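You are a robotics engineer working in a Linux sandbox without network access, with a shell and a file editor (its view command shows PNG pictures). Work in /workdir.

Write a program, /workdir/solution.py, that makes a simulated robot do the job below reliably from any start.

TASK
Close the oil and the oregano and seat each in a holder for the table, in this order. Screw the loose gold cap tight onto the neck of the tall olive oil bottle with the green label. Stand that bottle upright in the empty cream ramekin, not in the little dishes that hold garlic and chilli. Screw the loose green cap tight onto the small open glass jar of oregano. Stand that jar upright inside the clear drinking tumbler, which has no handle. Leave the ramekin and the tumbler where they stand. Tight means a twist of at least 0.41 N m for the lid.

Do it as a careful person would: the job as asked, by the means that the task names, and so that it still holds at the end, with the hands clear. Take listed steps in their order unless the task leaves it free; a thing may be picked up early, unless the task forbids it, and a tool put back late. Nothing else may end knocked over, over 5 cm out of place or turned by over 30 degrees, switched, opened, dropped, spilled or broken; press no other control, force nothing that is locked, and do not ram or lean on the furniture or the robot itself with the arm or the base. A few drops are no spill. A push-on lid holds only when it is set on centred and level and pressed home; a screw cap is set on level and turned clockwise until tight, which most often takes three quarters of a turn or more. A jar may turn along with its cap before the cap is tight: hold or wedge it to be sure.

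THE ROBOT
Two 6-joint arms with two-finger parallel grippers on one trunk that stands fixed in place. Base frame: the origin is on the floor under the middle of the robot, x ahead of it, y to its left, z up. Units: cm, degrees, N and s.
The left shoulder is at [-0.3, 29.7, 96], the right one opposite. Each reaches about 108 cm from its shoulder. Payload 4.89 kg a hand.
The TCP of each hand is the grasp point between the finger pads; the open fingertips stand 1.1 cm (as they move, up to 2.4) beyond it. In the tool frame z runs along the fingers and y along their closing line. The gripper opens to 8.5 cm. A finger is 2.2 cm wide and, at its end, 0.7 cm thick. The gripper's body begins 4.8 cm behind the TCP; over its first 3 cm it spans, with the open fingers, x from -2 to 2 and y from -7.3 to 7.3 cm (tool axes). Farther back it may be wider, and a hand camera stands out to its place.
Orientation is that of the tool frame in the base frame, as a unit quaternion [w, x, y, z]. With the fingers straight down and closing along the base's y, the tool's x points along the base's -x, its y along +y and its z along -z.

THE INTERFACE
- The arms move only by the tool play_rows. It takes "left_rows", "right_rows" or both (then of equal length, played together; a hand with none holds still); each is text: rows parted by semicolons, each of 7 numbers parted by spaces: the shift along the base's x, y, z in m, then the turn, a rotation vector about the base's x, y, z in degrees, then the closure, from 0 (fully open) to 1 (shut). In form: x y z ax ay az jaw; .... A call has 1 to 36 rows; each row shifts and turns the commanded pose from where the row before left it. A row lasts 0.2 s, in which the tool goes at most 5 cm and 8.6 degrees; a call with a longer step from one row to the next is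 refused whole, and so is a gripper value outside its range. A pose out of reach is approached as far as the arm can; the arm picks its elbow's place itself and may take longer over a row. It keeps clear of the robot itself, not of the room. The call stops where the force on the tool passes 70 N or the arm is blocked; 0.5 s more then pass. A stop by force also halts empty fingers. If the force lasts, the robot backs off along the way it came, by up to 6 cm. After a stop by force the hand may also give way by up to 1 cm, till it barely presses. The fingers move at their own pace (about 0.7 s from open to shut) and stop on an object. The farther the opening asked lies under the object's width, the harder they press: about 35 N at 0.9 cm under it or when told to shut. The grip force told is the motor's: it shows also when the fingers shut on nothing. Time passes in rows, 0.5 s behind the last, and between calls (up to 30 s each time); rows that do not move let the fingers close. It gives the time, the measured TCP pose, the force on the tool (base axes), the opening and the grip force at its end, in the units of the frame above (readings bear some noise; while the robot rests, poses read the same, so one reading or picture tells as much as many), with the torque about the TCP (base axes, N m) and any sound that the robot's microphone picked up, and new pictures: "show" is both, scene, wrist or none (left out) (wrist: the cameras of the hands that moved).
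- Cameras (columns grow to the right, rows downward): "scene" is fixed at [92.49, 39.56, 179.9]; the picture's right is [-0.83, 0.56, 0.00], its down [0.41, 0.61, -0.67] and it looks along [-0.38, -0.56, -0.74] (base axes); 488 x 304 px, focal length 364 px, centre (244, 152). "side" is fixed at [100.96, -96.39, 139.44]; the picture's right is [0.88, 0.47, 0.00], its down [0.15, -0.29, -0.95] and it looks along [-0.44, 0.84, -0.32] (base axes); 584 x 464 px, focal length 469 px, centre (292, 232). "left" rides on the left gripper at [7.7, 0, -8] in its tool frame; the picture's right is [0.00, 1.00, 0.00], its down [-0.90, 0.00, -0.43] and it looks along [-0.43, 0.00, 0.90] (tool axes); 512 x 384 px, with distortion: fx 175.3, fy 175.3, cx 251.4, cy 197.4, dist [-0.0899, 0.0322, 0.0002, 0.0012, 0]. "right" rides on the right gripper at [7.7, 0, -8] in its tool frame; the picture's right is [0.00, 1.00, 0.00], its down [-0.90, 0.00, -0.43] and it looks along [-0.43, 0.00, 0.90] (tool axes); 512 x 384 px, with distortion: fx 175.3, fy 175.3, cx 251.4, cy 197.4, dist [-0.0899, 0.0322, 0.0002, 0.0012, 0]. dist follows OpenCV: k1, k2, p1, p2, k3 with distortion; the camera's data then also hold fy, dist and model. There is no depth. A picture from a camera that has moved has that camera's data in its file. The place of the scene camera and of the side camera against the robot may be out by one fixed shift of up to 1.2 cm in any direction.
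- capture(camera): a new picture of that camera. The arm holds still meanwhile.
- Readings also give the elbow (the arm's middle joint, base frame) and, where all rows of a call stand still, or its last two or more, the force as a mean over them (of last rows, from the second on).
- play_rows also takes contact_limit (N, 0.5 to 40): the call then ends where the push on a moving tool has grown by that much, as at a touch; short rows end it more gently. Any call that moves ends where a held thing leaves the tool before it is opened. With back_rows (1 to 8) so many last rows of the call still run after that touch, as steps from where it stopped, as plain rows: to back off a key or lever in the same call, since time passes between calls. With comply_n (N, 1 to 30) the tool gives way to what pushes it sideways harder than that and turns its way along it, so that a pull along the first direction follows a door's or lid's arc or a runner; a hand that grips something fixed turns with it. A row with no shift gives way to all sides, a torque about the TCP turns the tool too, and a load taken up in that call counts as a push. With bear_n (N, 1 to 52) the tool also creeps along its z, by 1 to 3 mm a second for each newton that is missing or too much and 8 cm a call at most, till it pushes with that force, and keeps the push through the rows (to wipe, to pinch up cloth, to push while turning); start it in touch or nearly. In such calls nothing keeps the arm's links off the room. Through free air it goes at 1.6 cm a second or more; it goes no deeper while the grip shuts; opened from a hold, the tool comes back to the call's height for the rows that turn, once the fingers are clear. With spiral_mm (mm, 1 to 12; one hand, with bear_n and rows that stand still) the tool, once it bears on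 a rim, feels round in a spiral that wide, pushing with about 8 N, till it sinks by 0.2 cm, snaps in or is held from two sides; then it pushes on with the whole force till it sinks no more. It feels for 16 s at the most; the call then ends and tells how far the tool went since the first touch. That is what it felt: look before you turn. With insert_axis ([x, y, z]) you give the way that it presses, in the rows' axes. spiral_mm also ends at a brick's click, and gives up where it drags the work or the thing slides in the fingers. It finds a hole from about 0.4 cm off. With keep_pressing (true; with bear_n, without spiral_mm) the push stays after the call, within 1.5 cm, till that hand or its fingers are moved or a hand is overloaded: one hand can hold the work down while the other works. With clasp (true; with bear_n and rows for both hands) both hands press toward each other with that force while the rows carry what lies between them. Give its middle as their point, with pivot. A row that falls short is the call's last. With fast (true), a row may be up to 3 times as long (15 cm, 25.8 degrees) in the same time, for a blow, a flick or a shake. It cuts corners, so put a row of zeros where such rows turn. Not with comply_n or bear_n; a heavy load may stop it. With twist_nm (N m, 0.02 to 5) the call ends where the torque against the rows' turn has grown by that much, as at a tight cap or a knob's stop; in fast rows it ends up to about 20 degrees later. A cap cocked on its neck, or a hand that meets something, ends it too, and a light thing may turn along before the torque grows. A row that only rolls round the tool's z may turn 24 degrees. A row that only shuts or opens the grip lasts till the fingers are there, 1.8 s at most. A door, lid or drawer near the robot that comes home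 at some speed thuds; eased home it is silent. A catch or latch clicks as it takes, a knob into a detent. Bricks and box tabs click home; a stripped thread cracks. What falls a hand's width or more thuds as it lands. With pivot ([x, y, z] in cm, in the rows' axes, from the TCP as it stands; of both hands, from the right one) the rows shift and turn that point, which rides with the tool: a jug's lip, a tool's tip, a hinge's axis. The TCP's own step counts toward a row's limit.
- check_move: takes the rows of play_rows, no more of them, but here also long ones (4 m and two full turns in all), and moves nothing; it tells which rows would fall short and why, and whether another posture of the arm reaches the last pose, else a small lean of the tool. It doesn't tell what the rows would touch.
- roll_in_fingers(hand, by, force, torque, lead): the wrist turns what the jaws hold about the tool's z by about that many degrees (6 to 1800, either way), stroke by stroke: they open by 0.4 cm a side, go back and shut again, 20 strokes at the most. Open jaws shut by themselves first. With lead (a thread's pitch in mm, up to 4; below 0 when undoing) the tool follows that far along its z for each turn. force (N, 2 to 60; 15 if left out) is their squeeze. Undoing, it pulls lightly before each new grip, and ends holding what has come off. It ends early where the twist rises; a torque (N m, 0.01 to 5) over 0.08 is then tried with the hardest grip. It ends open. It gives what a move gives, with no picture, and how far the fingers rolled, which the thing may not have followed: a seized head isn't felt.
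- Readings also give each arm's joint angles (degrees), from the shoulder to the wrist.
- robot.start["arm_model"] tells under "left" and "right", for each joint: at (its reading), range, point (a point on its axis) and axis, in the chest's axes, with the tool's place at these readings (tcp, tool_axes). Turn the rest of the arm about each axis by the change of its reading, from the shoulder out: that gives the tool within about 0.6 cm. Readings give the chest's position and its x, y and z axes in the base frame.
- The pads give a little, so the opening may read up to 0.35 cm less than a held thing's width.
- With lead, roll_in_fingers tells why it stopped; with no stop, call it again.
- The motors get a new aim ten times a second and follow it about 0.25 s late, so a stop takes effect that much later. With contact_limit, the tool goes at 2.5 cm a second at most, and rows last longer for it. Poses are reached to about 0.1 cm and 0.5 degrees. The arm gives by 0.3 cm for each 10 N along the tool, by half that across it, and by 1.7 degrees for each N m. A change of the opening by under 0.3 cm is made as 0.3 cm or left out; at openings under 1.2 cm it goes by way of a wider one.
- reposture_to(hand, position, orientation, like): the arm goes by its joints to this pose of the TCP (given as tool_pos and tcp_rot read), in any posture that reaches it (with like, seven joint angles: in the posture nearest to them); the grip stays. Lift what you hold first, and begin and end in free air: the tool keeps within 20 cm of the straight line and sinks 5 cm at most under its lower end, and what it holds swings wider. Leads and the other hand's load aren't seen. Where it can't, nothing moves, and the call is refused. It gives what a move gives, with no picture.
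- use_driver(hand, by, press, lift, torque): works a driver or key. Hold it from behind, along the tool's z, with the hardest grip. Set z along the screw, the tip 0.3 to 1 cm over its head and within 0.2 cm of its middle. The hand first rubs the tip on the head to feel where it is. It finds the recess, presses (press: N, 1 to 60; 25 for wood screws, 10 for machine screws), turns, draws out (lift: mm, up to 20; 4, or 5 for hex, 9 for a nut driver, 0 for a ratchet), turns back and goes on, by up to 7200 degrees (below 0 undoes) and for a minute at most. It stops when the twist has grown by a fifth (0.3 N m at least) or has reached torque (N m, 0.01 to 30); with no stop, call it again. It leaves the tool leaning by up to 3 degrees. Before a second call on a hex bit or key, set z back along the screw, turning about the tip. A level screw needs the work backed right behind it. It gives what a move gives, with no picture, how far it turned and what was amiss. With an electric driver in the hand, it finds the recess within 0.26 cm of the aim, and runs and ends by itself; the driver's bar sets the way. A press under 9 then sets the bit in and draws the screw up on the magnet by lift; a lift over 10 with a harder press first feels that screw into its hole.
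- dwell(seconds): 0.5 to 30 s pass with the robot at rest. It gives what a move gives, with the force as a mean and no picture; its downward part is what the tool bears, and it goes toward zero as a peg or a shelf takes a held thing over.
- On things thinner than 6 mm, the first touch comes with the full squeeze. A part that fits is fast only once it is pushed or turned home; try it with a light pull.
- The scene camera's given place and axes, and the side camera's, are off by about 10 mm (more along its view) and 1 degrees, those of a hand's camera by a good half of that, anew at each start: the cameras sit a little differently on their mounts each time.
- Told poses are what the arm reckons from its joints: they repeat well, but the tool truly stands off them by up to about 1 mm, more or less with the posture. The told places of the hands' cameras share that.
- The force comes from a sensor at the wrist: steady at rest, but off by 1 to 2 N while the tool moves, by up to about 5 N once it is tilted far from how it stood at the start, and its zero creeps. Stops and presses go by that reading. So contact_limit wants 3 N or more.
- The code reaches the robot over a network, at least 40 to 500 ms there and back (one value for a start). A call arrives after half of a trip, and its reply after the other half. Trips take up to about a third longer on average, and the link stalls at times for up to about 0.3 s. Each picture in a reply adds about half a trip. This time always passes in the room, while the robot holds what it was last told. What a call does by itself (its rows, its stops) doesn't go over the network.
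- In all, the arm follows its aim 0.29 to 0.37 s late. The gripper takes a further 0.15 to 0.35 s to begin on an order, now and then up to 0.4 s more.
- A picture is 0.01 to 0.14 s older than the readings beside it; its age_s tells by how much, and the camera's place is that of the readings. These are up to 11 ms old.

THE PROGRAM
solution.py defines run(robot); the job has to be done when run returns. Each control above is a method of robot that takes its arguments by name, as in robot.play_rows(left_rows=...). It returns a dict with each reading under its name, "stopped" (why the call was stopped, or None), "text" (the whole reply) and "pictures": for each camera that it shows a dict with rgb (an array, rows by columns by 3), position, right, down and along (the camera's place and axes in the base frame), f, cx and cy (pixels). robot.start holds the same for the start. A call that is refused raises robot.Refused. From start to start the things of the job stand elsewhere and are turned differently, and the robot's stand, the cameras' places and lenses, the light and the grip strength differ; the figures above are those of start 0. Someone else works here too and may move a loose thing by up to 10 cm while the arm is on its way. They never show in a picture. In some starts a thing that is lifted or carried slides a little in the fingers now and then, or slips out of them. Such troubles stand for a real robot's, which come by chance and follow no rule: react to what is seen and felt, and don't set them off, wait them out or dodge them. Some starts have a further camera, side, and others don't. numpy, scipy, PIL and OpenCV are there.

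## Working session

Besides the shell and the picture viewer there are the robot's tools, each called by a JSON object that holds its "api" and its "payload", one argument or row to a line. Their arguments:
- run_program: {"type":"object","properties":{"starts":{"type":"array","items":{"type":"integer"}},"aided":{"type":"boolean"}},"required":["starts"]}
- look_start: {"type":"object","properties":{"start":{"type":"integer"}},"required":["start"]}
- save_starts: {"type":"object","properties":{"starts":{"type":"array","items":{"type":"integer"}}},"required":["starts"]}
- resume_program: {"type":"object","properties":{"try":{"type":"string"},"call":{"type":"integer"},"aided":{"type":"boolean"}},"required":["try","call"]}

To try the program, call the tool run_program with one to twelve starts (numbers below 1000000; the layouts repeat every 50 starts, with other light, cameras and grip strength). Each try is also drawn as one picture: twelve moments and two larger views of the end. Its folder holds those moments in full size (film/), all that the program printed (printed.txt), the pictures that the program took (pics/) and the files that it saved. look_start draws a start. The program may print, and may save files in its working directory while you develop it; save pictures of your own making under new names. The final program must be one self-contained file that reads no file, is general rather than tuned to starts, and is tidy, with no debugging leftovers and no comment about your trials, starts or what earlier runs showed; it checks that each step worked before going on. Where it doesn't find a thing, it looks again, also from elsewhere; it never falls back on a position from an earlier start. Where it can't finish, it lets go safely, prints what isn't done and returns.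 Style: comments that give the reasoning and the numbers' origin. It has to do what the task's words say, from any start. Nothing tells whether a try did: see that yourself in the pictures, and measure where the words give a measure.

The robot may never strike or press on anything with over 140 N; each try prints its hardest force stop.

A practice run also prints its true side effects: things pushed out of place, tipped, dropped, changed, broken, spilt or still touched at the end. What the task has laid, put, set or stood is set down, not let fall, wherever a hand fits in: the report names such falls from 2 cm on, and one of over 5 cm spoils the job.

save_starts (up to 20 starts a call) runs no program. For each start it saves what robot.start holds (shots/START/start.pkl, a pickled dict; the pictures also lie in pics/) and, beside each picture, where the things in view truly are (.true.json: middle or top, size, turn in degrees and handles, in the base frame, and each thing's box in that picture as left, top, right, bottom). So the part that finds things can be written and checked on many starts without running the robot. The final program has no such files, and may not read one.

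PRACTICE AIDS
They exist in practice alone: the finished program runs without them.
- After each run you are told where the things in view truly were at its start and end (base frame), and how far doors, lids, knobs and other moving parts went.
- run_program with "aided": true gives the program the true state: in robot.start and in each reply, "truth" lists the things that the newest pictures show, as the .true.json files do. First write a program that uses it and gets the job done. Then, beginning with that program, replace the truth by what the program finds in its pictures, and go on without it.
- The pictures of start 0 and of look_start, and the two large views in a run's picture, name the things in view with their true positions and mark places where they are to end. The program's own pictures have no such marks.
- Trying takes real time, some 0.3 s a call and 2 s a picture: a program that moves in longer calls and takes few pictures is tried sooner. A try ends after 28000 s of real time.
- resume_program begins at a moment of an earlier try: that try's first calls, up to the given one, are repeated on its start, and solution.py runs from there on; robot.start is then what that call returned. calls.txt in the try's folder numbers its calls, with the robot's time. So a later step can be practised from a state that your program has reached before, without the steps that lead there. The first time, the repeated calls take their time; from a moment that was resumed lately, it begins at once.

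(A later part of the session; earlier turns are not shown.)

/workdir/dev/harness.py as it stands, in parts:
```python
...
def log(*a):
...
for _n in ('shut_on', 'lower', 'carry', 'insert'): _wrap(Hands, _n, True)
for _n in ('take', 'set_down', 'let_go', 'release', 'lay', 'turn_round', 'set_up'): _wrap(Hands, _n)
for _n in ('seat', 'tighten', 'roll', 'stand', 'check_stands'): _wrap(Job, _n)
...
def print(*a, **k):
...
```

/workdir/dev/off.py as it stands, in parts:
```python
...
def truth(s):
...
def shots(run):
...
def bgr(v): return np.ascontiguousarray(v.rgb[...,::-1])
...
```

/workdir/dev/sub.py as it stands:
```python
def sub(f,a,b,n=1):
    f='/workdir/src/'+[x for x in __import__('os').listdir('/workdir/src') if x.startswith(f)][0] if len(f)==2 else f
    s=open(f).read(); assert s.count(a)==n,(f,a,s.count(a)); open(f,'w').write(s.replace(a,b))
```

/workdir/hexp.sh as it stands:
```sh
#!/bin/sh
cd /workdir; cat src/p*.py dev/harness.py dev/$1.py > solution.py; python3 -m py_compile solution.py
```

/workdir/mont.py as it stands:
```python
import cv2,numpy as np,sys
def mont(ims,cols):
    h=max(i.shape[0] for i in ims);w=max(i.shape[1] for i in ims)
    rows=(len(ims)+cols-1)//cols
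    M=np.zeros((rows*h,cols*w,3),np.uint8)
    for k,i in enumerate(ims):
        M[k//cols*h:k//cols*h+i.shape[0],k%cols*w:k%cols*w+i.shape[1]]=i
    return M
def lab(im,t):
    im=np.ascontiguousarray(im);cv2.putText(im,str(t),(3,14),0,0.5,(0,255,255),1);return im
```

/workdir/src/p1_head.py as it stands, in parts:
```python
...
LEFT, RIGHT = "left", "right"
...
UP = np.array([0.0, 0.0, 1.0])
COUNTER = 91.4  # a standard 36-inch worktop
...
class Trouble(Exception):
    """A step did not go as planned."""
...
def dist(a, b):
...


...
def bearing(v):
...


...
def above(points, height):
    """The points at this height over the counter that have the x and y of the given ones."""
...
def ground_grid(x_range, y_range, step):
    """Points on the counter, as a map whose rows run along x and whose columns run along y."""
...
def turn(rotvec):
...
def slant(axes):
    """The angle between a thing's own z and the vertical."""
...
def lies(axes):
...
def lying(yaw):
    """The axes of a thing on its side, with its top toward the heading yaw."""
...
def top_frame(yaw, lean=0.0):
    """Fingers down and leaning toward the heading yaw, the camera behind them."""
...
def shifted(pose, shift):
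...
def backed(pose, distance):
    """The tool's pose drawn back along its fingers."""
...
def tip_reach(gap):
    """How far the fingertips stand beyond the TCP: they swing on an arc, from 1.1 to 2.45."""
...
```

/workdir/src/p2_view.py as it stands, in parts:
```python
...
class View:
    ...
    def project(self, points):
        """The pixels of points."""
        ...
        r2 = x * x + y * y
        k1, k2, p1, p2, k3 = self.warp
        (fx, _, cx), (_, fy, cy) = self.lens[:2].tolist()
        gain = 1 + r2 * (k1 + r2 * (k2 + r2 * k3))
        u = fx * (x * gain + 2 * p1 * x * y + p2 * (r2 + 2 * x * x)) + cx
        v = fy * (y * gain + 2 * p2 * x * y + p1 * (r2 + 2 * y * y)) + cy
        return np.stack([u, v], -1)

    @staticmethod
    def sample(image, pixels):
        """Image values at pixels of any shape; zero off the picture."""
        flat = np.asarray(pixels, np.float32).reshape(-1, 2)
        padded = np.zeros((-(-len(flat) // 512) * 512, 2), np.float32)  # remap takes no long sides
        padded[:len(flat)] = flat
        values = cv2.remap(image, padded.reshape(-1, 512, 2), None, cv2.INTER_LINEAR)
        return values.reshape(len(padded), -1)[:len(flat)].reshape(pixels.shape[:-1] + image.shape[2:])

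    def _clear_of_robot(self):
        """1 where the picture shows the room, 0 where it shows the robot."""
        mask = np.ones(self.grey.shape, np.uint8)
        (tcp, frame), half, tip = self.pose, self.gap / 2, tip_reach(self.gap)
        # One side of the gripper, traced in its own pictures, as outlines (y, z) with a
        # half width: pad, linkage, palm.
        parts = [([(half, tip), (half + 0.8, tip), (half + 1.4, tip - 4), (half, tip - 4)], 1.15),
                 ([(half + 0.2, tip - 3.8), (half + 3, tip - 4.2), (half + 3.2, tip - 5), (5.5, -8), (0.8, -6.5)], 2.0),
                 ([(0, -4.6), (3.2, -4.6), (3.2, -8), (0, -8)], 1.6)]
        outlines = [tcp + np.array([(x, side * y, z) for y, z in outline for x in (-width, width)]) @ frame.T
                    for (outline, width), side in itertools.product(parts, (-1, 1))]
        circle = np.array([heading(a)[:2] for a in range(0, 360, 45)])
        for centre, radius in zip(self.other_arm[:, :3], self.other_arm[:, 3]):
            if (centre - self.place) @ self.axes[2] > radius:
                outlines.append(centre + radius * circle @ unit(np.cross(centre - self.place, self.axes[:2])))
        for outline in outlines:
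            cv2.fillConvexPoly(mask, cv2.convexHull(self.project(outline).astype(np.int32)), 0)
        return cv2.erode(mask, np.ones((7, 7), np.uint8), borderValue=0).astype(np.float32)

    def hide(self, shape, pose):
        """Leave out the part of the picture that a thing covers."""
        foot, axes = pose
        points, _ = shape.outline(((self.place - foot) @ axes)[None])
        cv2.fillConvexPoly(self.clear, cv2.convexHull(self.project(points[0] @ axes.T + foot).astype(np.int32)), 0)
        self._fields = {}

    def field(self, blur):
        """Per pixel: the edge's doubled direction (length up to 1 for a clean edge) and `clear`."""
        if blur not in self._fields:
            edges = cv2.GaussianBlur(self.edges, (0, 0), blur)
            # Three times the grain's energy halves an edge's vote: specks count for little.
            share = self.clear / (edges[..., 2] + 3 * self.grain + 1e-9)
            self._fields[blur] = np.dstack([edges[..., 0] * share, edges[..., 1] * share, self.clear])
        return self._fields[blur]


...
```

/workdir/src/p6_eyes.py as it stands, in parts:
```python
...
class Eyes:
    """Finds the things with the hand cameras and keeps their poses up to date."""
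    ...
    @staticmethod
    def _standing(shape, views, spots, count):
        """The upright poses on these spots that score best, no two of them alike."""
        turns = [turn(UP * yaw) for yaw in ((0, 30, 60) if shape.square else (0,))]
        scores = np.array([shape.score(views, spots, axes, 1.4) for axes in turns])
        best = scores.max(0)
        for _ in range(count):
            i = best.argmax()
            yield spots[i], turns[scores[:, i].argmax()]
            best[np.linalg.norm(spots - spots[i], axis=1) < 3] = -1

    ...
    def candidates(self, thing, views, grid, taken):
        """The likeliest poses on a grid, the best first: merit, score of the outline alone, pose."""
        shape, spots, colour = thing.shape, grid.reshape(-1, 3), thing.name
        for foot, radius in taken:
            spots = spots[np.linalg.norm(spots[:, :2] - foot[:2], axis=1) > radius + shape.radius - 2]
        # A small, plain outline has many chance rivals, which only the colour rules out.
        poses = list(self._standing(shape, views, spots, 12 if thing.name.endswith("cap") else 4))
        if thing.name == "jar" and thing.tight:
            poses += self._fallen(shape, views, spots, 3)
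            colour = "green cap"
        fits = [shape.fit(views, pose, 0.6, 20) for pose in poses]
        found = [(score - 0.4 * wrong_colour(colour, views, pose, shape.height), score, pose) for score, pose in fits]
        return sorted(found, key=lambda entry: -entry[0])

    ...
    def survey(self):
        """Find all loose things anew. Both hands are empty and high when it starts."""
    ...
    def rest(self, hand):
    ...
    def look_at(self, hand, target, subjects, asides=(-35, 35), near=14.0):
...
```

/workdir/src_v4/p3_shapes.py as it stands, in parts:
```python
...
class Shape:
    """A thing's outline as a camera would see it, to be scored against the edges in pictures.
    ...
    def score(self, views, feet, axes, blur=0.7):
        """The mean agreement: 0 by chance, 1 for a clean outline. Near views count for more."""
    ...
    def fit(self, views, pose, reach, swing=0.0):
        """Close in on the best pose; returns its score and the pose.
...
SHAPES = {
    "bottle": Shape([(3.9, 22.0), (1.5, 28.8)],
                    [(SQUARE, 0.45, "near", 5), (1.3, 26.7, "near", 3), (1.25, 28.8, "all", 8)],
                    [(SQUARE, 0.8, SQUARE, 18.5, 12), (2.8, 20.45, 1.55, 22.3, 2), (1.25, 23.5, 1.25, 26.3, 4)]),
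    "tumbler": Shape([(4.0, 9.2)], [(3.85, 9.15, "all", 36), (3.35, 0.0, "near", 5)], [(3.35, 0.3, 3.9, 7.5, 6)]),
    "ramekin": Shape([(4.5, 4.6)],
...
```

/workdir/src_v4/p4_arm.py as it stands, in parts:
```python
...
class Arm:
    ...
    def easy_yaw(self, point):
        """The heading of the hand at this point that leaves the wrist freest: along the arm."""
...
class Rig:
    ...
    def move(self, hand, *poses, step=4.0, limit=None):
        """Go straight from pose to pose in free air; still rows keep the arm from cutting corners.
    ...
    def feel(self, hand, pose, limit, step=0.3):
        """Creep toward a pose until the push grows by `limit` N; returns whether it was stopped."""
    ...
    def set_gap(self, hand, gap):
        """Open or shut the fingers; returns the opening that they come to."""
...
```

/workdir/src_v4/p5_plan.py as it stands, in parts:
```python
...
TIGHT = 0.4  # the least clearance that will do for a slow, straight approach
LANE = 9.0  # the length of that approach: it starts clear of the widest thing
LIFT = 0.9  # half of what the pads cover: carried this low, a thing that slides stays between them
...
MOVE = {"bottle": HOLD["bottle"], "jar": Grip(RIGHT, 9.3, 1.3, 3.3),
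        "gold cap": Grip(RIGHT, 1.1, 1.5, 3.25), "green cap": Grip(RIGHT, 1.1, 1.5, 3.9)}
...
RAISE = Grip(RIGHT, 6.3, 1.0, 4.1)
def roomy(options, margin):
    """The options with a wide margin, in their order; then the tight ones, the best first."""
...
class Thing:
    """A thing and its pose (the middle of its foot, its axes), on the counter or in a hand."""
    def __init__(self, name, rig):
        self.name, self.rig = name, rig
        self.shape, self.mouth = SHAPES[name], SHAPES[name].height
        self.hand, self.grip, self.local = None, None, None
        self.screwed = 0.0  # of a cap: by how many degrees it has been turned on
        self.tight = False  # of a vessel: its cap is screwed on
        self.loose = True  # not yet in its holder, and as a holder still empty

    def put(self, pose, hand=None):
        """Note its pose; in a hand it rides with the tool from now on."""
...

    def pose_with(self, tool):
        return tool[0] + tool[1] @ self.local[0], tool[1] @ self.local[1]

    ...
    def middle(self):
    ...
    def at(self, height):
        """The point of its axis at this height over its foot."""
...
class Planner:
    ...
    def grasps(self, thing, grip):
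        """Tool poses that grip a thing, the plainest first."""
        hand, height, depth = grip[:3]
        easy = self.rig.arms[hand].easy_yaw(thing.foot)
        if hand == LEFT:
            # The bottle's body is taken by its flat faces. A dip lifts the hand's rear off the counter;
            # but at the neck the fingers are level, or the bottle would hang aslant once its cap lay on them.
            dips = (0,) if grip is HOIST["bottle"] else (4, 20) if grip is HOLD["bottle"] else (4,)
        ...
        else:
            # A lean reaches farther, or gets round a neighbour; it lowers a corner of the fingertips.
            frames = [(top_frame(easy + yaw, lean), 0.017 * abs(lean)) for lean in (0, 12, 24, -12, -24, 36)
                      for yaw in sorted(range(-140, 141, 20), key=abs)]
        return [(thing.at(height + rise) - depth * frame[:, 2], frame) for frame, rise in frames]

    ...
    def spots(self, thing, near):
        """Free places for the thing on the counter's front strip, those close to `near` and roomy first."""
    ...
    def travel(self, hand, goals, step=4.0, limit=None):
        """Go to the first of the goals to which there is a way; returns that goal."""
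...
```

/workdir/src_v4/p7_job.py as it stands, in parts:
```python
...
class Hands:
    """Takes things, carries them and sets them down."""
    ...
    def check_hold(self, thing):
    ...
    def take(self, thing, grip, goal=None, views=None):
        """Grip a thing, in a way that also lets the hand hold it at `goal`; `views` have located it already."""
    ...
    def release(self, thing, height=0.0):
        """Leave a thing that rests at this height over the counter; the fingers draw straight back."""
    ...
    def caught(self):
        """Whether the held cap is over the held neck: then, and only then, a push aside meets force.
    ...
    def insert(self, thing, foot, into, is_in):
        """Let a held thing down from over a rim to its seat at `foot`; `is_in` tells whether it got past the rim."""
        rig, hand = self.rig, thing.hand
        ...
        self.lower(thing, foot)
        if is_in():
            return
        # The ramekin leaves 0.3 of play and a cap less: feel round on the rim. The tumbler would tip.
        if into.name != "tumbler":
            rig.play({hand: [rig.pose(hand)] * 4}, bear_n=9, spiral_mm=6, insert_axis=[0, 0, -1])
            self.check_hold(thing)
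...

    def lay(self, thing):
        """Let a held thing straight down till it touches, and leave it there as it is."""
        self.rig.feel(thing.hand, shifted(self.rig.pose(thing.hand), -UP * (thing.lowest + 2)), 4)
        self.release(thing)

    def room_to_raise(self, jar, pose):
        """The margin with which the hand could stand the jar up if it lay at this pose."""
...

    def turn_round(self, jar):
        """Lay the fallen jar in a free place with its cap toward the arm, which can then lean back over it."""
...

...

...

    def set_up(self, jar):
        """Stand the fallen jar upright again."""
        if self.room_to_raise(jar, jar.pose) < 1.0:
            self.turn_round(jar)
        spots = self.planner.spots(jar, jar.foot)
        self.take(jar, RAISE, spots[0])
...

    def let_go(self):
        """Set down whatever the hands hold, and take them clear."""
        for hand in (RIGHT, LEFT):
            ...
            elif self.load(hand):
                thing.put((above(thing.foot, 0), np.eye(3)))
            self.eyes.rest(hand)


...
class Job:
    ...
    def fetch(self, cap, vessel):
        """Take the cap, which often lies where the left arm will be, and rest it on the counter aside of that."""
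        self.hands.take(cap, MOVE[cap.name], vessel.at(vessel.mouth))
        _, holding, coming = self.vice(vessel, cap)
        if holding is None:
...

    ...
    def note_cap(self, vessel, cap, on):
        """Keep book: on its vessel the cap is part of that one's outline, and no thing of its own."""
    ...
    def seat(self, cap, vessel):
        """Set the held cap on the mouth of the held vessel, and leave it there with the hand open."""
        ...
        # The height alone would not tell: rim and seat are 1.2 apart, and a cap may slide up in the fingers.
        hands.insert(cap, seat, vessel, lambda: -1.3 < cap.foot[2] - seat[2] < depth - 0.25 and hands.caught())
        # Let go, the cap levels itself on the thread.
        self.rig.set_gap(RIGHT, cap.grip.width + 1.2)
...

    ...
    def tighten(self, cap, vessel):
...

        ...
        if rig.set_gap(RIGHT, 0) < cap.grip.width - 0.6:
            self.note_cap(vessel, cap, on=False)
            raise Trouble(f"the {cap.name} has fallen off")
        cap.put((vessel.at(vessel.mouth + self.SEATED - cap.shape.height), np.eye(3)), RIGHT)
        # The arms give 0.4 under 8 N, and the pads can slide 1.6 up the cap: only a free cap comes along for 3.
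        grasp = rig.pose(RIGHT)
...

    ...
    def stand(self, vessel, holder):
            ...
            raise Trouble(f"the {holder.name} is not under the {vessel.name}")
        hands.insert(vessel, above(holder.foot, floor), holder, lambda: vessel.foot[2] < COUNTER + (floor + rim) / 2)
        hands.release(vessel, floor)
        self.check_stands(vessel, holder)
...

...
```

```bash
cd /workdir; cat dev/exp4.py; cat > /tmp/e.py <<'EOF'
exec(open('/workdir/dev/sub.py').read())
sub('p5', '''        self.tight = False  # of a vessel: its cap is screwed on
''', '''        self.dropped = False  # of a cap: it has fallen, and may have landed any way up
        self.inverted = False  # of a dropped cap: it would not go on, so it is taken to be upside down
        self.tight = False  # of a vessel: its cap is screwed on
''')
sub('p5', '''    def pose_with(self, tool):
''', '''    def lose(self):
        """Note that it has fallen; it is somewhere near until it is found again."""
        self.put((above(self.foot, 0), np.eye(3)))
        self.dropped, self.inverted = True, False

    def pose_with(self, tool):
''')
sub('p5', '''            frames = [(top_frame(easy + yaw, lean), 0.017 * abs(lean)) for lean in (0, 12, 24, -12, -24, 36)
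                      for yaw in sorted(range(-140, 141, 20), key=abs)]
''', '''            yaws = [easy + yaw for yaw in sorted(range(-140, 141, 20), key=abs)]
            if lies(thing.pose[1]):
                yaws = [bearing(side * thing.pose[1][:, 2]) for side in (1, -1)]
            frames = [(top_frame(yaw, lean), 0.017 * abs(lean)) for lean in (0, 12, 24, -12, -24, 36) for yaw in yaws]
''')
sub('p6', '''    def _standing(shape, views, spots, count):
        """The upright poses on these spots that score best, no two of them alike."""
        turns = [turn(UP * yaw) for yaw in ((0, 30, 60) if shape.square else (0,))]
        scores = np.array([shape.score(views, spots, axes, 1.4) for axes in turns])
        best = scores.max(0)
        for _ in range(count):
            i = best.argmax()
            yield spots[i], turns[scores[:, i].argmax()]
''', '''    def _scan(shape, views, spots, turns, count):
        """The poses that score best on these spots, with any of these axes; no two are at one place."""
        feet = [spots + (shape.radius * UP - shape.height / 2 * axes[:, 2]) * lies(axes) for axes in turns]
        scores = np.array([shape.score(views, *poses, 1.4) for poses in zip(feet, turns)])
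        best = scores.max(0)
        for _ in range(count):
            i = best.argmax()
            t = scores[:, i].argmax()
            yield feet[t][i], turns[t]
''')
sub('p6', '''        poses = list(self._standing(shape, views, spots, 12 if thing.name.endswith("cap") else 4))
        if thing.name == "jar" and thing.tight:
''', '''        count = 12 if thing.name.endswith("cap") else 4
        upright = [turn(UP * yaw) for yaw in ((0, 30, 60) if shape.square else (0,))]
        poses = list(self._scan(shape, views, spots, upright, count))
        if thing.name.endswith("cap") and thing.dropped:
            poses += self._scan(shape, views, spots, [lying(yaw) for yaw in range(0, 360, 30)], count)
        if thing.name == "jar" and thing.tight:
''')
sub('p7', '''    def lay(self, thing):
        """Let a held thing straight down till it touches, and leave it there as it is."""
        self.rig.feel(thing.hand, shifted(self.rig.pose(thing.hand), -UP * (thing.lowest + 2)), 4)
        self.release(thing)
''', '''    def touch_down(self, thing):
        """Let a held thing straight down till it touches."""
        self.rig.feel(thing.hand, shifted(self.rig.pose(thing.hand), -UP * (thing.lowest + 2)), 4)

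    def lay(self, thing):
        """Leave a held thing on the counter where it is, and as it is."""
        self.touch_down(thing)
        self.release(thing)

    def take_aside(self, thing, grip, room):
        """Bring a fallen thing, as it lies, over a free place; `room` gives the margin for its pose there."""
        rig, planner = self.rig, self.planner
        self.take(thing, grip)
        rig.move(RIGHT, shifted(rig.pose(RIGHT), UP * LIFT), step=1.2)
        (tcp, frame), middle, gauge = rig.pose(RIGHT), thing.middle, planner.gauge(RIGHT, gap=grip.opening)

        def options():
            # With its top toward the arm, the hand can lean back over it.
            for spot, aside in itertools.product(planner.spots(thing, middle), sorted(range(-180, 180, 30), key=abs)):
                change = turn(UP * (rig.arms[RIGHT].easy_yaw(spot) + aside - bearing(thing.foot - middle)))
                yield np.r_[spot[:2], middle[2]] + change @ (tcp - middle), change @ frame

        def margin(pose):
            clear = planner.margin(RIGHT, [pose, backed(pose, LANE)], gauge)
            return clear if clear < TIGHT else min(clear, room(shifted(pose, -UP * LIFT)))
        planner.travel(RIGHT, roomy(options(), margin), 2.5)
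        self.check_hold(thing)
''')
s = open('/workdir/src/p7_job.py').read()
a, b = s.index('    def turn_round(self, jar):'), s.index('    def set_up(self, jar):')
s = s[:a] + s[b:]; open('/workdir/src/p7_job.py', 'w').write(s)
sub('p7', '''            self.turn_round(jar)
''', '''            self.take_aside(jar, RAISE, lambda tool: self.room_to_raise(jar, jar.pose_with(tool)))
            self.lay(jar)
''')
sub('p7', "`room` gives the margin for its pose there.", "`room` gives a margin for the tool's pose there.")
sub('p7', '''    def let_go(self):
''', '''    @staticmethod
    def quarter_turns(cap, tool):
        """Pairs of tool poses that turn the cap held at `tool` from an end onto its side, and on to its other end.

        The hand leans less to the side of its camera. The cap's middle lies 0.45 behind the fingertips
        and as far toward their corner that is low while it stands: so both corners clear the counter.
        """
        foot, axes = cap.pose_with(tool)
        end, side, depth = cap.shape.height / 2, cap.shape.radius, tip_reach(cap.grip.width) - 0.45

        def pose(lean, height, aside):
            frame = top_frame(bearing(tool[1][:, 1]) - 90, lean)
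            return above(foot + end * axes[:, 2], height) - frame @ [aside, 0, depth], frame
        onto_side = [] if lies(axes) else [(pose(-50, end, -0.45), pose(40, side, -0.45))]
        return onto_side + [(pose(-50, side, 0.45), pose(40, end, 0.45))]

    def turn_over(self, cap):
        """Bring a dropped cap from its side onto an end, or from one end onto the other."""
        rig, grip = self.rig, MOVE[cap.name]
        gauge = self.planner.gauge(RIGHT, [cap], grip.opening)

        def room(tool):
            turns = self.quarter_turns(cap, tool)
            return self.planner.margin(RIGHT, [*turns[0], backed(turns[-1][1], LANE)], gauge)
        self.take_aside(cap, grip, room)
        self.touch_down(cap)
        place, rise = above(cap.middle, 0), 1.5 * UP  # so high, a swing keeps its rim off the counter
        for first, last in self.quarter_turns(cap, rig.pose(RIGHT)):
            rig.set_gap(RIGHT, grip.width + 1.2)
            rig.move(RIGHT, shifted(rig.pose(RIGHT), rise), shifted(first, rise), first, step=2)
            rig.set_gap(RIGHT, 0)
            self.check_hold(cap)
            rig.move(RIGHT, shifted(first, rise), shifted(last, rise), step=2)
            rig.feel(RIGHT, last, 4)
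        cap.put((place, np.eye(3)), RIGHT)
        cap.inverted = False
        self.release(cap)

    def let_go(self):
''')
sub('p7', '''                thing.put((above(thing.foot, 0), np.eye(3)))
            self.eyes.rest(hand)
''', '''                thing.lose()
            self.eyes.rest(hand)
''')
sub('p7', '''        self.hands.take(cap, MOVE[cap.name], vessel.at(vessel.mouth))
''', '''        if cap.inverted or lies(cap.pose[1]):
            self.hands.turn_over(cap)
        self.hands.take(cap, MOVE[cap.name], vessel.at(vessel.mouth))
''')
sub('p7', '''        hands.insert(cap, seat, vessel, lambda: -1.3 < cap.foot[2] - seat[2] < depth - 0.25 and hands.caught())
''', '''        if not hands.insert(cap, seat, vessel, lambda: -1.3 < cap.foot[2] - seat[2] < depth - 0.25 and hands.caught()):
            cap.inverted = cap.dropped  # its outline is the same either way up
            raise Trouble(f"the {cap.name} stopped on the rim of the {vessel.name}")
''')
sub('p7', '''        if is_in():
            return
        # The ramekin''', '''        if is_in():
            return True
        # The ramekin''')
sub('p7', '''            if is_in():
                return
        rig.move(hand, hover, step=0.8)
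        raise Trouble(f"the {thing.name} stopped on the rim of the {into.name}")
''', '''            if is_in():
                return True
        rig.move(hand, hover, step=0.8)
        return False
''')
sub('p7', '''"""Let a held thing down from over a rim to its seat at `foot`; `is_in` tells whether it got past the rim."""''',
 '''"""Let a held thing down past a rim to its seat at `foot`; returns whether it got there, as `is_in` tells."""''')
sub('p7', '''        hands.insert(vessel, above(holder.foot, floor), holder, lambda: vessel.foot[2] < COUNTER + (floor + rim) / 2)
''', '''        if not hands.insert(vessel, above(holder.foot, floor), holder, lambda: vessel.lowest < (floor + rim) / 2):
            raise Trouble(f"the {vessel.name} stopped on the rim of the {holder.name}")
''')
sub('p7', '''            self.note_cap(vessel, cap, on=False)
            raise Trouble(f"the {cap.name} has fallen off")
''', '''            self.note_cap(vessel, cap, on=False)
            cap.lose()
            raise Trouble(f"the {cap.name} has fallen off")
''')
EOF
python3 /tmp/e.py; sed -i "s/'lay', 'turn_round', 'set_up'/'lay', 'take_aside', 'turn_over', 'set_up'/" dev/harness.py; grep -n "turn_round" -r dev/*.py *.sh | head; ./build.sh dev
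cat > dev/t26.py <<'EOF'
exec(open('/workdir/dev/off.py').read())
import types
run, name = sys.argv[1], sys.argv[2]; V = shots(run); calls = [v.call for v in V]
starts = [i for i in range(len(V) - 11) if all(V[i + k].hand == (LEFT, RIGHT)[k % 2] for k in range(12)) and V[i].pose[0][1] < 16 and V[i].pose[0][0] < 47]
eyes = Eyes(None, None, {}); t = Thing(name, None); t.dropped = True
for i in starts:
    t0 = time.time(); tr = [v.truth[name] for v in V[:i + 14] if name in v.truth][-1]
    f = eyes.candidates(t, V[i:i + 12], ground_grid((57, 95), (-62, 62), 0.5), [])
    print(i, tr['centre'], tr['tilt'], tr['yaw'], *[f'| {m:.2f} {s:.2f} {(p[0] + p[1][:, 2] * t.shape.height / 2)[:2].round(1)} {slant(p[1]):.0f} {bearing(p[1][:, 2]):.0f}' for m, s, p in f[:3]], round(time.time() - t0, 1))
EOF
python3 dev/t26.py 019_start17 "green cap"; python3 dev/t26.py 027_start222 "gold cap"
```

```text
def prep(job):
    """the jar has just fallen out of the right hand"""
    rig = job.rig; T = {_name(t): t for t in rig.call('capture', camera='scene')['truth']}
    (b, gc, r), (j, c, t) = job.sets
    b.put((above(T['bottle']['centre'], .8), turn(UP * T['bottle']['yaw']))); r.put((above(T['bottle']['centre'], 0), np.eye(3)))
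    b.tight = j.tight = True; b.loose = r.loose = False
    job.note_cap(b, gc, True); job.note_cap(j, c, True)
    rig.closure[RIGHT] = 1; rig.closure[LEFT] = 1 - rig.gap(LEFT) / OPEN
    tcp = rig.pose(RIGHT)[0]; j.grip = HOIST['jar']; j.put((tcp - 10.5 * UP, np.eye(3)), RIGHT)
    t.put((above(T['tumbler']['centre'], 0), np.eye(3))); job.eyes.rounds = 1
dev/fake.py:71:    job.hands.set_down=set_down; tr=job.hands.turn_round
dev/fake.py:72:    def turn_round(j): tr(j); print('<turned',j.middle[:2].round(),round(bearing(j.pose[1][:,2])),end='> ')
dev/fake.py:73:    job.hands.turn_round=turn_round
1857 solution.py
0 [65.0, -10.0, 92.3] 0 -90.0 | 0.41 0.68 [ 65.  -10.2] 0 0 | 0.16 0.39 [ 84.4 -54.7] 90 93 | 0.12 0.52 [62.9  4.9] 0 0 9.8
35 [81.2, -30.6, 93.6] 90 -169.0 | 0.26 0.33 [ 80.2 -31.4] 0 0 | 0.21 0.44 [ 83.4 -54.6] 90 91 | 0.13 0.34 [ 81.1 -23.7] 0 0 10.5
68 [81.2, -30.6, 93.6] 90 -169.0 | 0.32 0.32 [ 80.5 -31.5] 0 0 | 0.16 0.40 [ 84.6 -54.8] 90 93 | 0.14 0.39 [ 56.7 -62.4] 90 -4 11.4
101 [81.2, -30.6, 93.6] 90 -169.0 | 0.33 0.33 [ 80.7 -31.4] 0 0 | 0.16 0.39 [ 83.2 -54.6] 90 89 | 0.13 0.34 [ 81.  -23.9] 0 0 11.1
134 [81.2, -30.6, 93.6] 90 -169.0 | 0.23 0.32 [ 80.3 -31.6] 0 0 | 0.21 0.45 [ 83.7 -54.7] 90 92 | 0.14 0.35 [ 81.3 -23.7] 0 0 10.7
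0 [68.0, 10.0, 92.4] 0 -90.0 | 0.69 0.69 [68.   9.9] 0 0 | 0.41 0.49 [ 58.9 -53.9] 90 0 | 0.33 0.59 [ 58.9 -58.8] 90 1 11.6
19 [72.8, 5.7, 92.4] 180 3.0 | 0.73 0.73 [72.9  5.6] 0 0 | 0.49 0.49 [72.7  5.4] 90 175 | 0.39 0.59 [ 58.7 -59. ] 90 2 11.4
39 [71.8, -37.1, 92.4] 180 9.0 | 0.74 0.74 [ 71.9 -37.3] 0 0 | 0.47 0.47 [ 71.5 -37. ] 90 148 | 0.29 0.47 [ 58.5 -61.5] 90 -1 11.1
59 [71.8, -37.0, 92.4] 180 21.0 | 0.74 0.74 [ 71.9 -37.2] 0 0 | 0.45 0.45 [ 71.6 -37. ] 90 147 | 0.40 0.48 [ 58.8 -53.9] 90 0 11.0
77 [79.3, -37.1, 92.4] 180 66.0 | 0.65 0.65 [ 79.4 -37.4] 0 0 | 0.49 0.49 [ 79.2 -37.3] 90 -178 | 0.41 0.58 [ 58.7 -59.2] 90 3 11.5
97 [79.6, -37.0, 92.4] 180 64.0 | 0.65 0.65 [ 79.6 -37.2] 0 0 | 0.52 0.52 [ 79.6 -37.1] 90 -179 | 0.31 0.49 [ 58.5 -61.5] 90 0 11.6
```

```bash
cd /workdir; cat > dev/exp8.py <<'EOF'

def prep(job):
    """lay each cap on its side, find it anew, and turn it up and over"""
    def tell(cap, what):
        job.eyes.look_at(RIGHT, cap.middle, [cap], [0]); t = _T[cap.name]
        log('PRINT T', what, cap.name, t['centre'], 'tilt', t['tilt'], 'believed', cap.middle, round(slant(cap.pose[1])), 'age', _N[0] - t['when'])
    def do():
        H = job.hands; job.eyes.survey(); caps = [job.things[n] for n in ('gold cap', 'green cap')]
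        q = Hands.quarter_turns
        for cap in caps:
            H.quarter_turns = lambda c, tool: q(c, tool)[:1]
            H.turn_over(cap); cap.dropped = True; tell(cap, 'on side')
        H.quarter_turns = q
        H.let_go(); job.eyes.survey()
        for cap in caps:
            tell(cap, 'found')
            try:
                H.turn_over(cap); tell(cap, 'on end')
                H.turn_over(cap); tell(cap, 'over')
            except Trouble as e: print('Trouble', e); H.let_go()
    job.do = do
EOF
./hexp.sh exp8
```

```text
(no output)
```

{"api": "run_program", "payload": {
  "starts": [72,52,67],
  "aided": true
}}

```text
start 72: the program ran to its end; ended at 311 s after 141 calls; force stops 0; side effects: none; picture: runs/028_start72/film.png
truly, at the start (base frame, cm): olive oil bottle middle [79.3, 29.6, 105.8], turned 5.0 degrees; ramekin middle [67.8, 26.7, 93.7], turned 68.0 degrees; spice jar middle [78.8, -9.0, 96.4], turned -49.0 degrees; tumbler middle [67.6, -16.4, 96.0], turned 82.0 degrees
truly, at the end (base frame, cm): olive oil bottle middle [79.3, 29.6, 105.8], turned 5.0 degrees; ramekin middle [67.8, 26.7, 93.7], turned 68.0 degrees; spice jar middle [78.8, -9.0, 96.4], turned -49.0 degrees; tumbler middle [67.6, -16.4, 96.0], turned 82.0 degrees
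truly, parts that move: back left burner knob turns from 0 (shut) to 165 (open) degrees: 0 at the start, 0 to 0 on the way, 0 at the end; top drawer slides from 0 (shut) to 575 (open) mm: 0 at the start, 0 to 0 on the way, 0 at the end; second drawer slides from 0 (shut) to 575 (open) mm: 0 at the start, 0 to 0 on the way, 0 at the end
Trouble the fingers closed to 1.9 cm on the gold cap
Trouble the fingers closed to 1.8 cm on the green cap

start 52: the program ran to its end; ended at 412 s after 166 calls; force stops 0; side effects: none; picture: runs/028_start52/film.png
truly, at the start (base frame, cm): olive oil bottle middle [69.1, 10.1, 105.8], turned -22.0 degrees; ramekin middle [86.6, 21.4, 93.7], turned 93.0 degrees; spice jar middle [67.7, -24.6, 96.4], turned 114.0 degrees; tumbler middle [77.0, -26.8, 96.0], turned -4.0 degrees
truly, at the end (base frame, cm): olive oil bottle middle [69.1, 10.1, 105.8], turned -22.0 degrees; ramekin middle [86.6, 21.4, 93.7], turned 93.0 degrees; spice jar middle [67.7, -24.6, 96.4], turned 114.0 degrees; tumbler middle [77.0, -26.8, 96.0], turned -4.0 degrees
truly, parts that move: top drawer slides from 0 (shut) to 575 (open) mm: 0 at the start, 0 to 0 on the way, 0 at the end; second drawer slides from 0 (shut) to 575 (open) mm: 0 at the start, 0 to 0 on the way, 0 at the end
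Trouble the fingers closed to 2.0 cm on the gold cap
Trouble the right hand was stopped: stopped in row 5 (right hand): the held thing left the tool; the commanded pose is now the measured one

start 67: the program ran to its end; ended at 66 s after 30 calls; force stops 0; side effects: none; picture: runs/028_start67/film.png
truly, at the start (base frame, cm): olive oil bottle middle [59.8, -2.9, 105.8], turned 174.0 degrees; ramekin middle [64.6, 44.0, 93.7], turned 172.0 degrees; spice jar middle [80.9, -17.9, 96.4], turned 110.0 degrees; tumbler middle [60.8, -37.0, 96.0], turned -39.0 degrees
truly, at the end (base frame, cm): olive oil bottle middle [59.8, -2.9, 105.8], turned 174.0 degrees; ramekin middle [64.6, 44.0, 93.7], turned 172.0 degrees; spice jar middle [80.9, -17.9, 96.4], turned 110.0 degrees; tumbler middle [60.8, -37.0, 96.0], turned -39.0 degrees; lid middle [63.0, 5.0, 92.4], turned -90.0 degrees; lid middle [65.0, -10.0, 92.3], turned -90.0 degrees; chopping board middle [94.7, 6.0, 92.0], turned -87.0 degrees; lemon middle [96.0, 16.0, 95.4], turned -60.0 degrees; garlic bulb middle [99.5, 5.0, 95.2], turned -90.0 degrees
truly, parts that move: kitchen scale tare button slides from 0 (shut) to 2 (open) mm: -0 at the start, -0 to -0 on the way, -0 at the end; back left burner knob turns from 0 (shut) to 165 (open) degrees: 0 at the start, 0 to 0 on the way, 0 at the end; top drawer slides from 0 (shut) to 575 (open) mm: 0 at the start, 0 to 0 on the way, 0 at the end
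1421, in take_aside
    self.take(thing, grip)
    ~~~~~~~~~^^^^^^^^^^^^^
  File "solution.py", line 1817, in g
    r = f(self, *a, **k)
  File "solution.py", line 1280, in take
    start = planner.travel(hand, (backed(grasp, LANE) for grasp in roomy(planner.grasps(thing, grip), margin)))
  File "solution.py", line 1840, in _tr
    try: return _travel(self, hand, goals, *a, **k)
                ~~~~~~~^^^^^^^^^^^^^^^^^^^^^^^^^^^^
  File "solution.py", line 1025, in travel
    raise Trouble(f"there is no free way for the {hand} hand")
<run_path>.Trouble: there is no free way for the right hand
```

```bash
cd /workdir; for r in runs/028_*; do echo == $r; grep -E "PRINT|STOP|Error|cap survey|missed|False" $r/log.txt | cut -c1-175; done
```

```text
== runs/028_start52
  28.4     candidates green cap survey 0.76 0.76 [ 74.9 -15.2] | 0.30 0.63 [72.9  0. ] err [-0.15 -0.18  0.  ] tilt 0.0/0 (old)
  28.4     candidates gold cap survey 0.36 0.70 [72.9 -0.1] | 0.31 0.31 [ 95.9 -33.1] err [-0.11 -0.1   0.  ] tilt 0.0/0 (old)
  84.7   call 39 play_rows STOP stopped in row 6 (right hand): the force on the tool changed by as much as was asked; the commanded pose now l
 111.5 PRINT T on side gold cap [68.5, -4.0, 93.0] tilt 89 believed [68.59 -4.05 92.4 ] 0 age 0
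 142.3   call 63 play_rows STOP stopped in row 6 (right hand): the force on the tool changed by as much as was asked; the commanded pose now l
 166.6 PRINT T on side green cap [71.7, -13.0, 93.4] tilt 90 believed [ 71.76 -13.02  92.3 ] 0 age 0
 203.6     candidates green cap survey 0.71 0.71 [ 72.5 -13.5] | 0.52 0.52 [ 72.  -13.2] err [-0.05 -0.16 -0.05] tilt 90.0/90 (old)
 203.6     candidates gold cap survey 0.49 0.49 [68.3 -3.7] | 0.41 0.41 [68.7 -3.2] err [-0.23  0.26 -0.6 ] tilt 0.0/89 (old)
 248.8 PRINT T found gold cap [68.5, -4.0, 93.0] tilt 89 believed [68.33 -3.57 92.4 ] 0 age 0
 276.2 PRINT Trouble the fingers closed to 2.0 cm on the gold cap
 283.3 PRINT T found green cap [71.7, -13.0, 93.4] tilt 90 believed [ 71.65 -13.16  93.35] 90 age 0
 325.2   call 134 play_rows STOP stopped in row 6 (right hand): the force on the tool changed by as much as was asked; the commanded pose now l
 349.5 PRINT T on end green cap [71.4, -11.4, 92.3] tilt 0 believed [ 71.35 -11.43  92.3 ] 0 age 0
 378.4   call 156 play_rows STOP stopped in row 6 (right hand): the force on the tool changed by as much as was asked; the commanded pose now l
 407.7   call 165 play_rows STOP stopped in row 5 (right hand): the held thing left the tool; the commanded pose is now the measured one
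 407.7 PRINT Trouble the right hand was stopped: stopped in row 5 (right hand): the held thing left the tool; the commanded pose is now the measured one
== runs/028_start67
  30.0     candidates green cap survey 0.82 0.82 [ 64.9 -10.1] | 0.26 0.66 [62.8  5.1] err [-0.13 -0.06  0.  ] tilt 0.0/0 (old)
  30.0     candidates gold cap survey 0.71 0.71 [63.   5.2] | 0.28 0.28 [89.4 -6. ] err [-0.01  0.16  0.  ] tilt 0.0/0 (old)
== runs/028_start72
  25.1     candidates green cap survey 0.76 0.76 [69.9 -5.1] | 0.28 0.68 [67.9 10. ] err [-0.09 -0.08  0.  ] tilt 0.0/0 (old)
  25.1     candidates gold cap survey 0.71 0.71 [67.9 10. ] | 0.27 0.27 [94.1 -1.6] err [-0.11  0.    0.  ] tilt 0.0/0 (old)
  64.7   call 33 play_rows STOP stopped in row 6 (right hand): the force on the tool changed by as much as was asked; the commanded pose now l
  88.8 PRINT T on side gold cap [66.5, 8.7, 93.0] tilt 90 believed [67.28  9.53 92.4 ] 0 age 0
 121.0   call 57 play_rows STOP stopped in row 5 (right hand): the force on the tool changed by as much as was asked; the commanded pose now l
 145.5 PRINT T on side green cap [64.0, 2.8, 93.3] tilt 88 believed [63.15  2.06 92.3 ] 0 age 0
 178.9     candidates green cap survey 0.59 0.59 [64.6  1.9] | 0.56 0.56 [64.   2.3] err [ 0.09 -0.14  0.05] tilt 90.0/88 (old)
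 178.9     candidates gold cap survey 0.54 0.54 [66.7  8.6] | 0.30 0.30 [100.2  22.6] err [ 0.23 -0.12 -0.6 ] tilt 0.0/90 (old)
 234.3 PRINT T found gold cap [66.5, 8.7, 93.0] tilt 90 believed [66.73  8.58 92.4 ] 0 age 0
 261.3 PRINT Trouble the fingers closed to 1.9 cm on the gold cap
 268.8 PRINT T found green cap [64.0, 2.8, 93.3] tilt 88 believed [63.79  2.48 92.3 ] 0 age 0
 279.8     confirm green cap [43] score 0.27 False [63.73  2.46 91.4 ] err [-0.27 -0.34 -1.  ] tilt 0.0/88  
 281.7     confirm green cap [44] score 0.33 False [63.73  2.46 91.4 ] err [-0.27 -0.34 -1.  ] tilt 0.0/88  
 306.9 PRINT Trouble the fingers closed to 1.8 cm on the green cap
```

```bash
cd /workdir; tail -22 runs/028_start52/log.txt | head -14 | cut -c1-170; sed -n 154,166p runs/028_start52/calls.txt | tr '\n' ';'; cat > dev/t27.py <<'EOF'
exec(open('/workdir/dev/off.py').read())
rows = []
for run, name in (('028_start52', 'gold cap'), ('028_start72', 'gold cap'), ('028_start72', 'green cap')):
    V = shots(run); sh = SHAPES[name]; ims = []
    L = [(k, v) for k, v in enumerate(V) if name in v.truth and 80 < v.truth[name]['tilt'] < 100 and dist(v.place, v.truth[name]['centre']) < 45 and v.sample(v.clear, v.project(np.array([v.truth[name]['centre']])))[0] > .9]
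    for k, v in L[::max(1, len(L) // 7)][:7]:
        t = v.truth[name]; c = np.array(t['centre']); px = v.project(c[None])[0]
        M = np.array([[4., 0, (22 - px[0]) * 4], [0, 4, (22 - px[1]) * 4]])
        im = cv2.warpAffine(bgr(v), M, (176, 176), flags=cv2.INTER_CUBIC); cv2.putText(im, f'{k} {dist(v.place, c):.0f}', (2, 14), 0, .5, (255, 0, 0), 1); ims.append(im)
    print(t)
    rows.append(np.hstack(ims + [np.zeros((176, 176, 3), np.uint8)] * (7 - len(ims))))
cv2.imwrite('v/a.png', np.vstack(rows))
EOF
python3 dev/t27.py
```

```text
 297.4     confirm green cap [43] score 0.70 True [ 72.54 -13.5   93.35] err [ 0.03 -0.12 -0.05] tilt 90.0/90  
 310.9     shut_on green cap  [ 72.56 -13.48  93.35] err [ 0.04  0.01 -0.15] tilt 90.0/90 gap 3.87 
 325.2   call 134 play_rows STOP stopped in row 6 (right hand): the force on the tool changed by as much as was asked; the commanded pose now l
 342.0 > release green cap (call 139)
 349.5 PRINT T on end green cap [71.4, -11.4, 92.3] tilt 0 believed [ 71.35 -11.43  92.3 ] 0 age 0
 349.5 > turn_over green cap (call 143)
 349.5 > take_aside green cap <function Hands.turn_over.<locals>.room at 0x7fe1ce604860> (call 143)
 349.5 > take green cap (call 143)
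 357.6     candidates green cap [45, 46] 0.86 0.86 [ 71.3 -11.5] | 0.32 0.32 [ 72.1 -11.6] err [-0.1  -0.12  0.  ] tilt 0.0/0
 361.7     confirm green cap [47] score 0.90 True [ 71.31 -11.53  91.4 ] err [-0.09 -0.13  0.  ] tilt 0.0/0  
 370.6     shut_on green cap  [ 71.31 -11.54  91.4 ] err [-0.09 -0.04  0.  ] tilt 0.0/1 gap 3.90 
 378.4   call 156 play_rows STOP stopped in row 6 (right hand): the force on the tool changed by as much as was asked; the commanded pose now l
 407.7   call 165 play_rows STOP stopped in row 5 (right hand): the held thing left the tool; the commanded pose is now the measured one
 407.7 PRINT Trouble the right hand was stopped: stopped in row 5 (right hand): the held thing left the tool; the commanded pose is now the measured one
154 372.1 s play_rows;155 376.5 s play_rows;156 378.4 s play_rows;157 380.3 s play_rows;158 385.0 s play_rows;159 387.1 s play_rows;160 393.4 s play_rows;161 395.3 s play_rows;162 397.2 s play_rows;163 403.9 s play_rows;164 406.0 s play_rows;165 407.7 s play_rows;166 411.6 s play_rows;{'name': 'lid', 'centre': [68.6, -3.5, 93.0], 'size': [3.3, 3.3, 2.0], 'yaw': 31.0, 'tilt': 90, 'foot_top_z': [90.7, 95.3], 'when': 120, 'held': None}
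{'name': 'lid', 'centre': [66.3, 8.1, 93.0], 'size': [3.3, 3.3, 2.0], 'yaw': 39.0, 'tilt': 90, 'foot_top_z': [91.3, 94.7], 'when': 125, 'held': None}
{'name': 'lid', 'centre': [64.0, 2.8, 93.3], 'size': [3.9, 3.9, 1.8], 'yaw': -142.0, 'tilt': 88, 'foot_top_z': [91.4, 95.3], 'when': 121, 'held': None}
```

View /workdir/v/a.png

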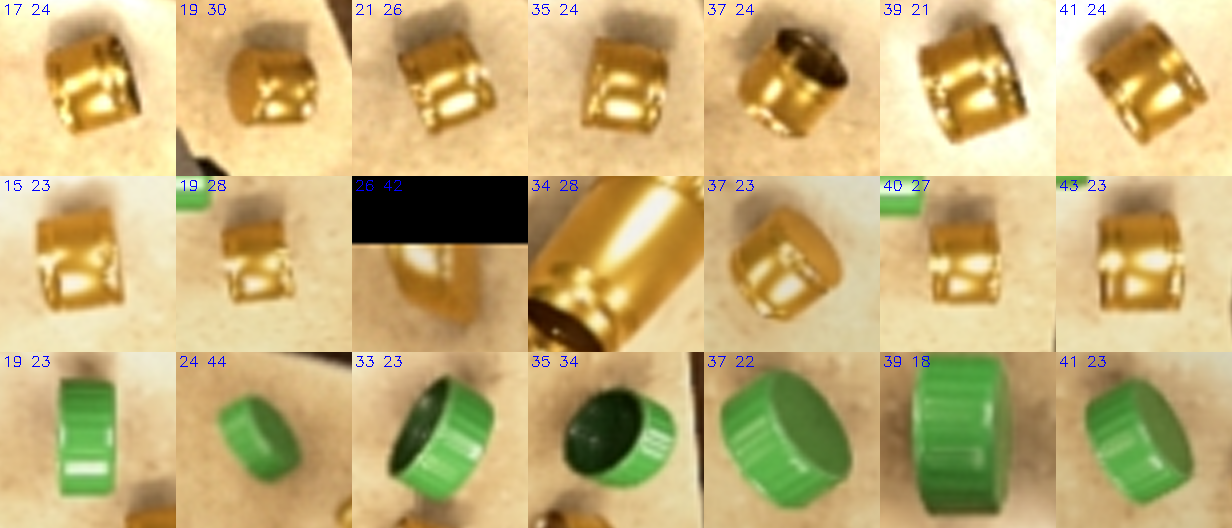

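```bash
cd /workdir; cat > dev/t28.py <<'EOF'
exec(open('/workdir/dev/off.py').read())
for run, name in (('028_start52', 'gold cap'), ('028_start72', 'gold cap'), ('028_start52', 'green cap'), ('028_start72', 'green cap')):
    V = shots(run); R = SHAPES[name].radius
    L = [v for v in V if name in v.truth and 80 < v.truth[name]['tilt'] < 100 and 20 < dist(v.place, v.truth[name]['centre']) < 35]
    c0 = np.array(L[len(L) // 2].truth[name]['centre']); L = [v for v in L if dist(v.truth[name]['centre'], c0) < 0.15]
    print(run, name, len(L), c0)
    for h in (1.8, 2.0, 2.4, 2.7, 3.0):
        r = R - 0.1
        sh = Shape([(R, h)], [(r, h, "near", 8), (r, 0, "near", 8)], [(R - .03, 0.3, R - .03, h - .3, 3)])
        best = max((sh.fit(L, (above(c0, R) - h / 2 * lying(y)[:, 2], lying(y)), 0.8, 20) for y in range(0, 180, 30)), key=lambda e: e[0])
        s, (f, a) = best; print('   ', h, round(s, 2), f + h / 2 * a[:, 2] - c0, round(bearing(a[:, 2])))
    sh = SHAPES[name]; print('    upright', sh.fit(L, (above(c0, 0), np.eye(3)), 1.0)[0])
EOF
python3 dev/t28.py
```

```text
028_start52 gold cap 11 [68.5 -4.  93. ]
    1.8 0.44 [-0.26  0.14  0.05] 49
    2.0 0.44 [-0.32  0.1   0.05] 46
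    2.4 0.56 [-0.26 -0.02  0.05] 146
    2.7 0.62 [-0.24  0.08  0.05] 144
    3.0 0.5 [-0.28  0.18  0.05] 144
    upright 0.517753393980648
028_start72 gold cap 11 [66.5  8.7 93. ]
    1.8 0.46 [ 0.08 -0.22  0.05] 61
    2.0 0.46 [ 0.06 -0.24  0.05] 61
    2.4 0.61 [ 0.08 -0.22  0.05] 140
    2.7 0.61 [ 0.06 -0.2   0.05] 140
    3.0 0.45 [-0.12 -0.62  0.05] 53
    upright 0.5131313300677417
028_start52 green cap 11 [ 71.7 -13.   93.4]
    1.8 0.85 [ 0.   -0.12 -0.05] 156
    2.0 0.84 [ 0.02 -0.12 -0.05] 156
    2.4 0.69 [-0.02 -0.1  -0.05] 157
    2.7 0.57 [-0.26  0.06 -0.05] 153
    3.0 0.54 [-0.4   0.1  -0.05] 153
    upright 0.45690189031037415
028_start72 green cap 14 [64.   2.8 93.3]
    1.8 0.78 [-0.02 -0.08  0.05] 126
    2.0 0.77 [-0.02 -0.1   0.05] 126
    2.4 0.52 [-0.04 -0.04  0.05] 128
    2.7 0.51 [-0.22  0.22  0.05] 126
    3.0 0.47 [-0.28  0.32  0.05] 125
    upright 0.3531423483081061
```

```bash
cd /workdir; cat > dev/t28.py <<'EOF'
exec(open('/workdir/dev/off.py').read())
name = 'gold cap'; R = 1.65; sets = []
for run, yaw in (('028_start52', 144), ('028_start72', 140)):
    V = shots(run)
    L = [v for v in V if name in v.truth and 80 < v.truth[name]['tilt'] < 100 and 20 < dist(v.place, v.truth[name]['centre']) < 35]
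    c0 = np.array(L[len(L) // 2].truth[name]['centre']); L = [v for v in L if dist(v.truth[name]['centre'], c0) < 0.15]
    sets.append((L, c0, yaw))
def go(r, e, wr, n, m):
    sh = Shape([(R, 2.0)], [(r, 2 + e, "near", n), (r, -e, "near", n)], [(wr, -e + .2, wr, 1.8 + e, m)]); out = []
    for L, c0, yaw in sets:
        out += [sh.fit(L, (above(c0, R) - lying(y)[:, 2], lying(y)), 0.6, 10)[0] for y in (yaw, yaw + 90)]
    return np.array(out)
res = [(go(*p), p) for p in itertools.product((1.3, 1.45, 1.6), (0.2, 0.3, 0.4), (1.5, 1.6, 1.7), (6,), (3, 6))]
for s, p in sorted(res, key=lambda e: -e[0][[0, 2]].mean())[:8]: print(s, p)
EOF
python3 dev/t28.py; grep -n "def outline" -B22 src/p3_shapes.py | head -5; grep -c turn_over src/p7_job.py
```

```text
[0.69 0.51 0.7  0.51] (1.45, 0.3, 1.5, 6, 6)
[0.68 0.54 0.7  0.52] (1.3, 0.3, 1.5, 6, 6)
[0.65 0.54 0.71 0.52] (1.3, 0.2, 1.5, 6, 6)
[0.65 0.52 0.7  0.5 ] (1.45, 0.2, 1.5, 6, 6)
[0.66 0.48 0.69 0.51] (1.45, 0.3, 1.6, 6, 6)
[0.65 0.51 0.7  0.52] (1.3, 0.3, 1.6, 6, 6)
[0.67 0.49 0.67 0.48] (1.6, 0.3, 1.5, 6, 6)
[0.66 0.48 0.68 0.51] (1.45, 0.3, 1.5, 6, 3)
13-    walls: (radius, height, radius, height, points a side).
14-    A radius of SQUARE stands for the bottle's body.
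15-    """
16-
17-    def __init__(self, tiers, rings, walls):
2
```

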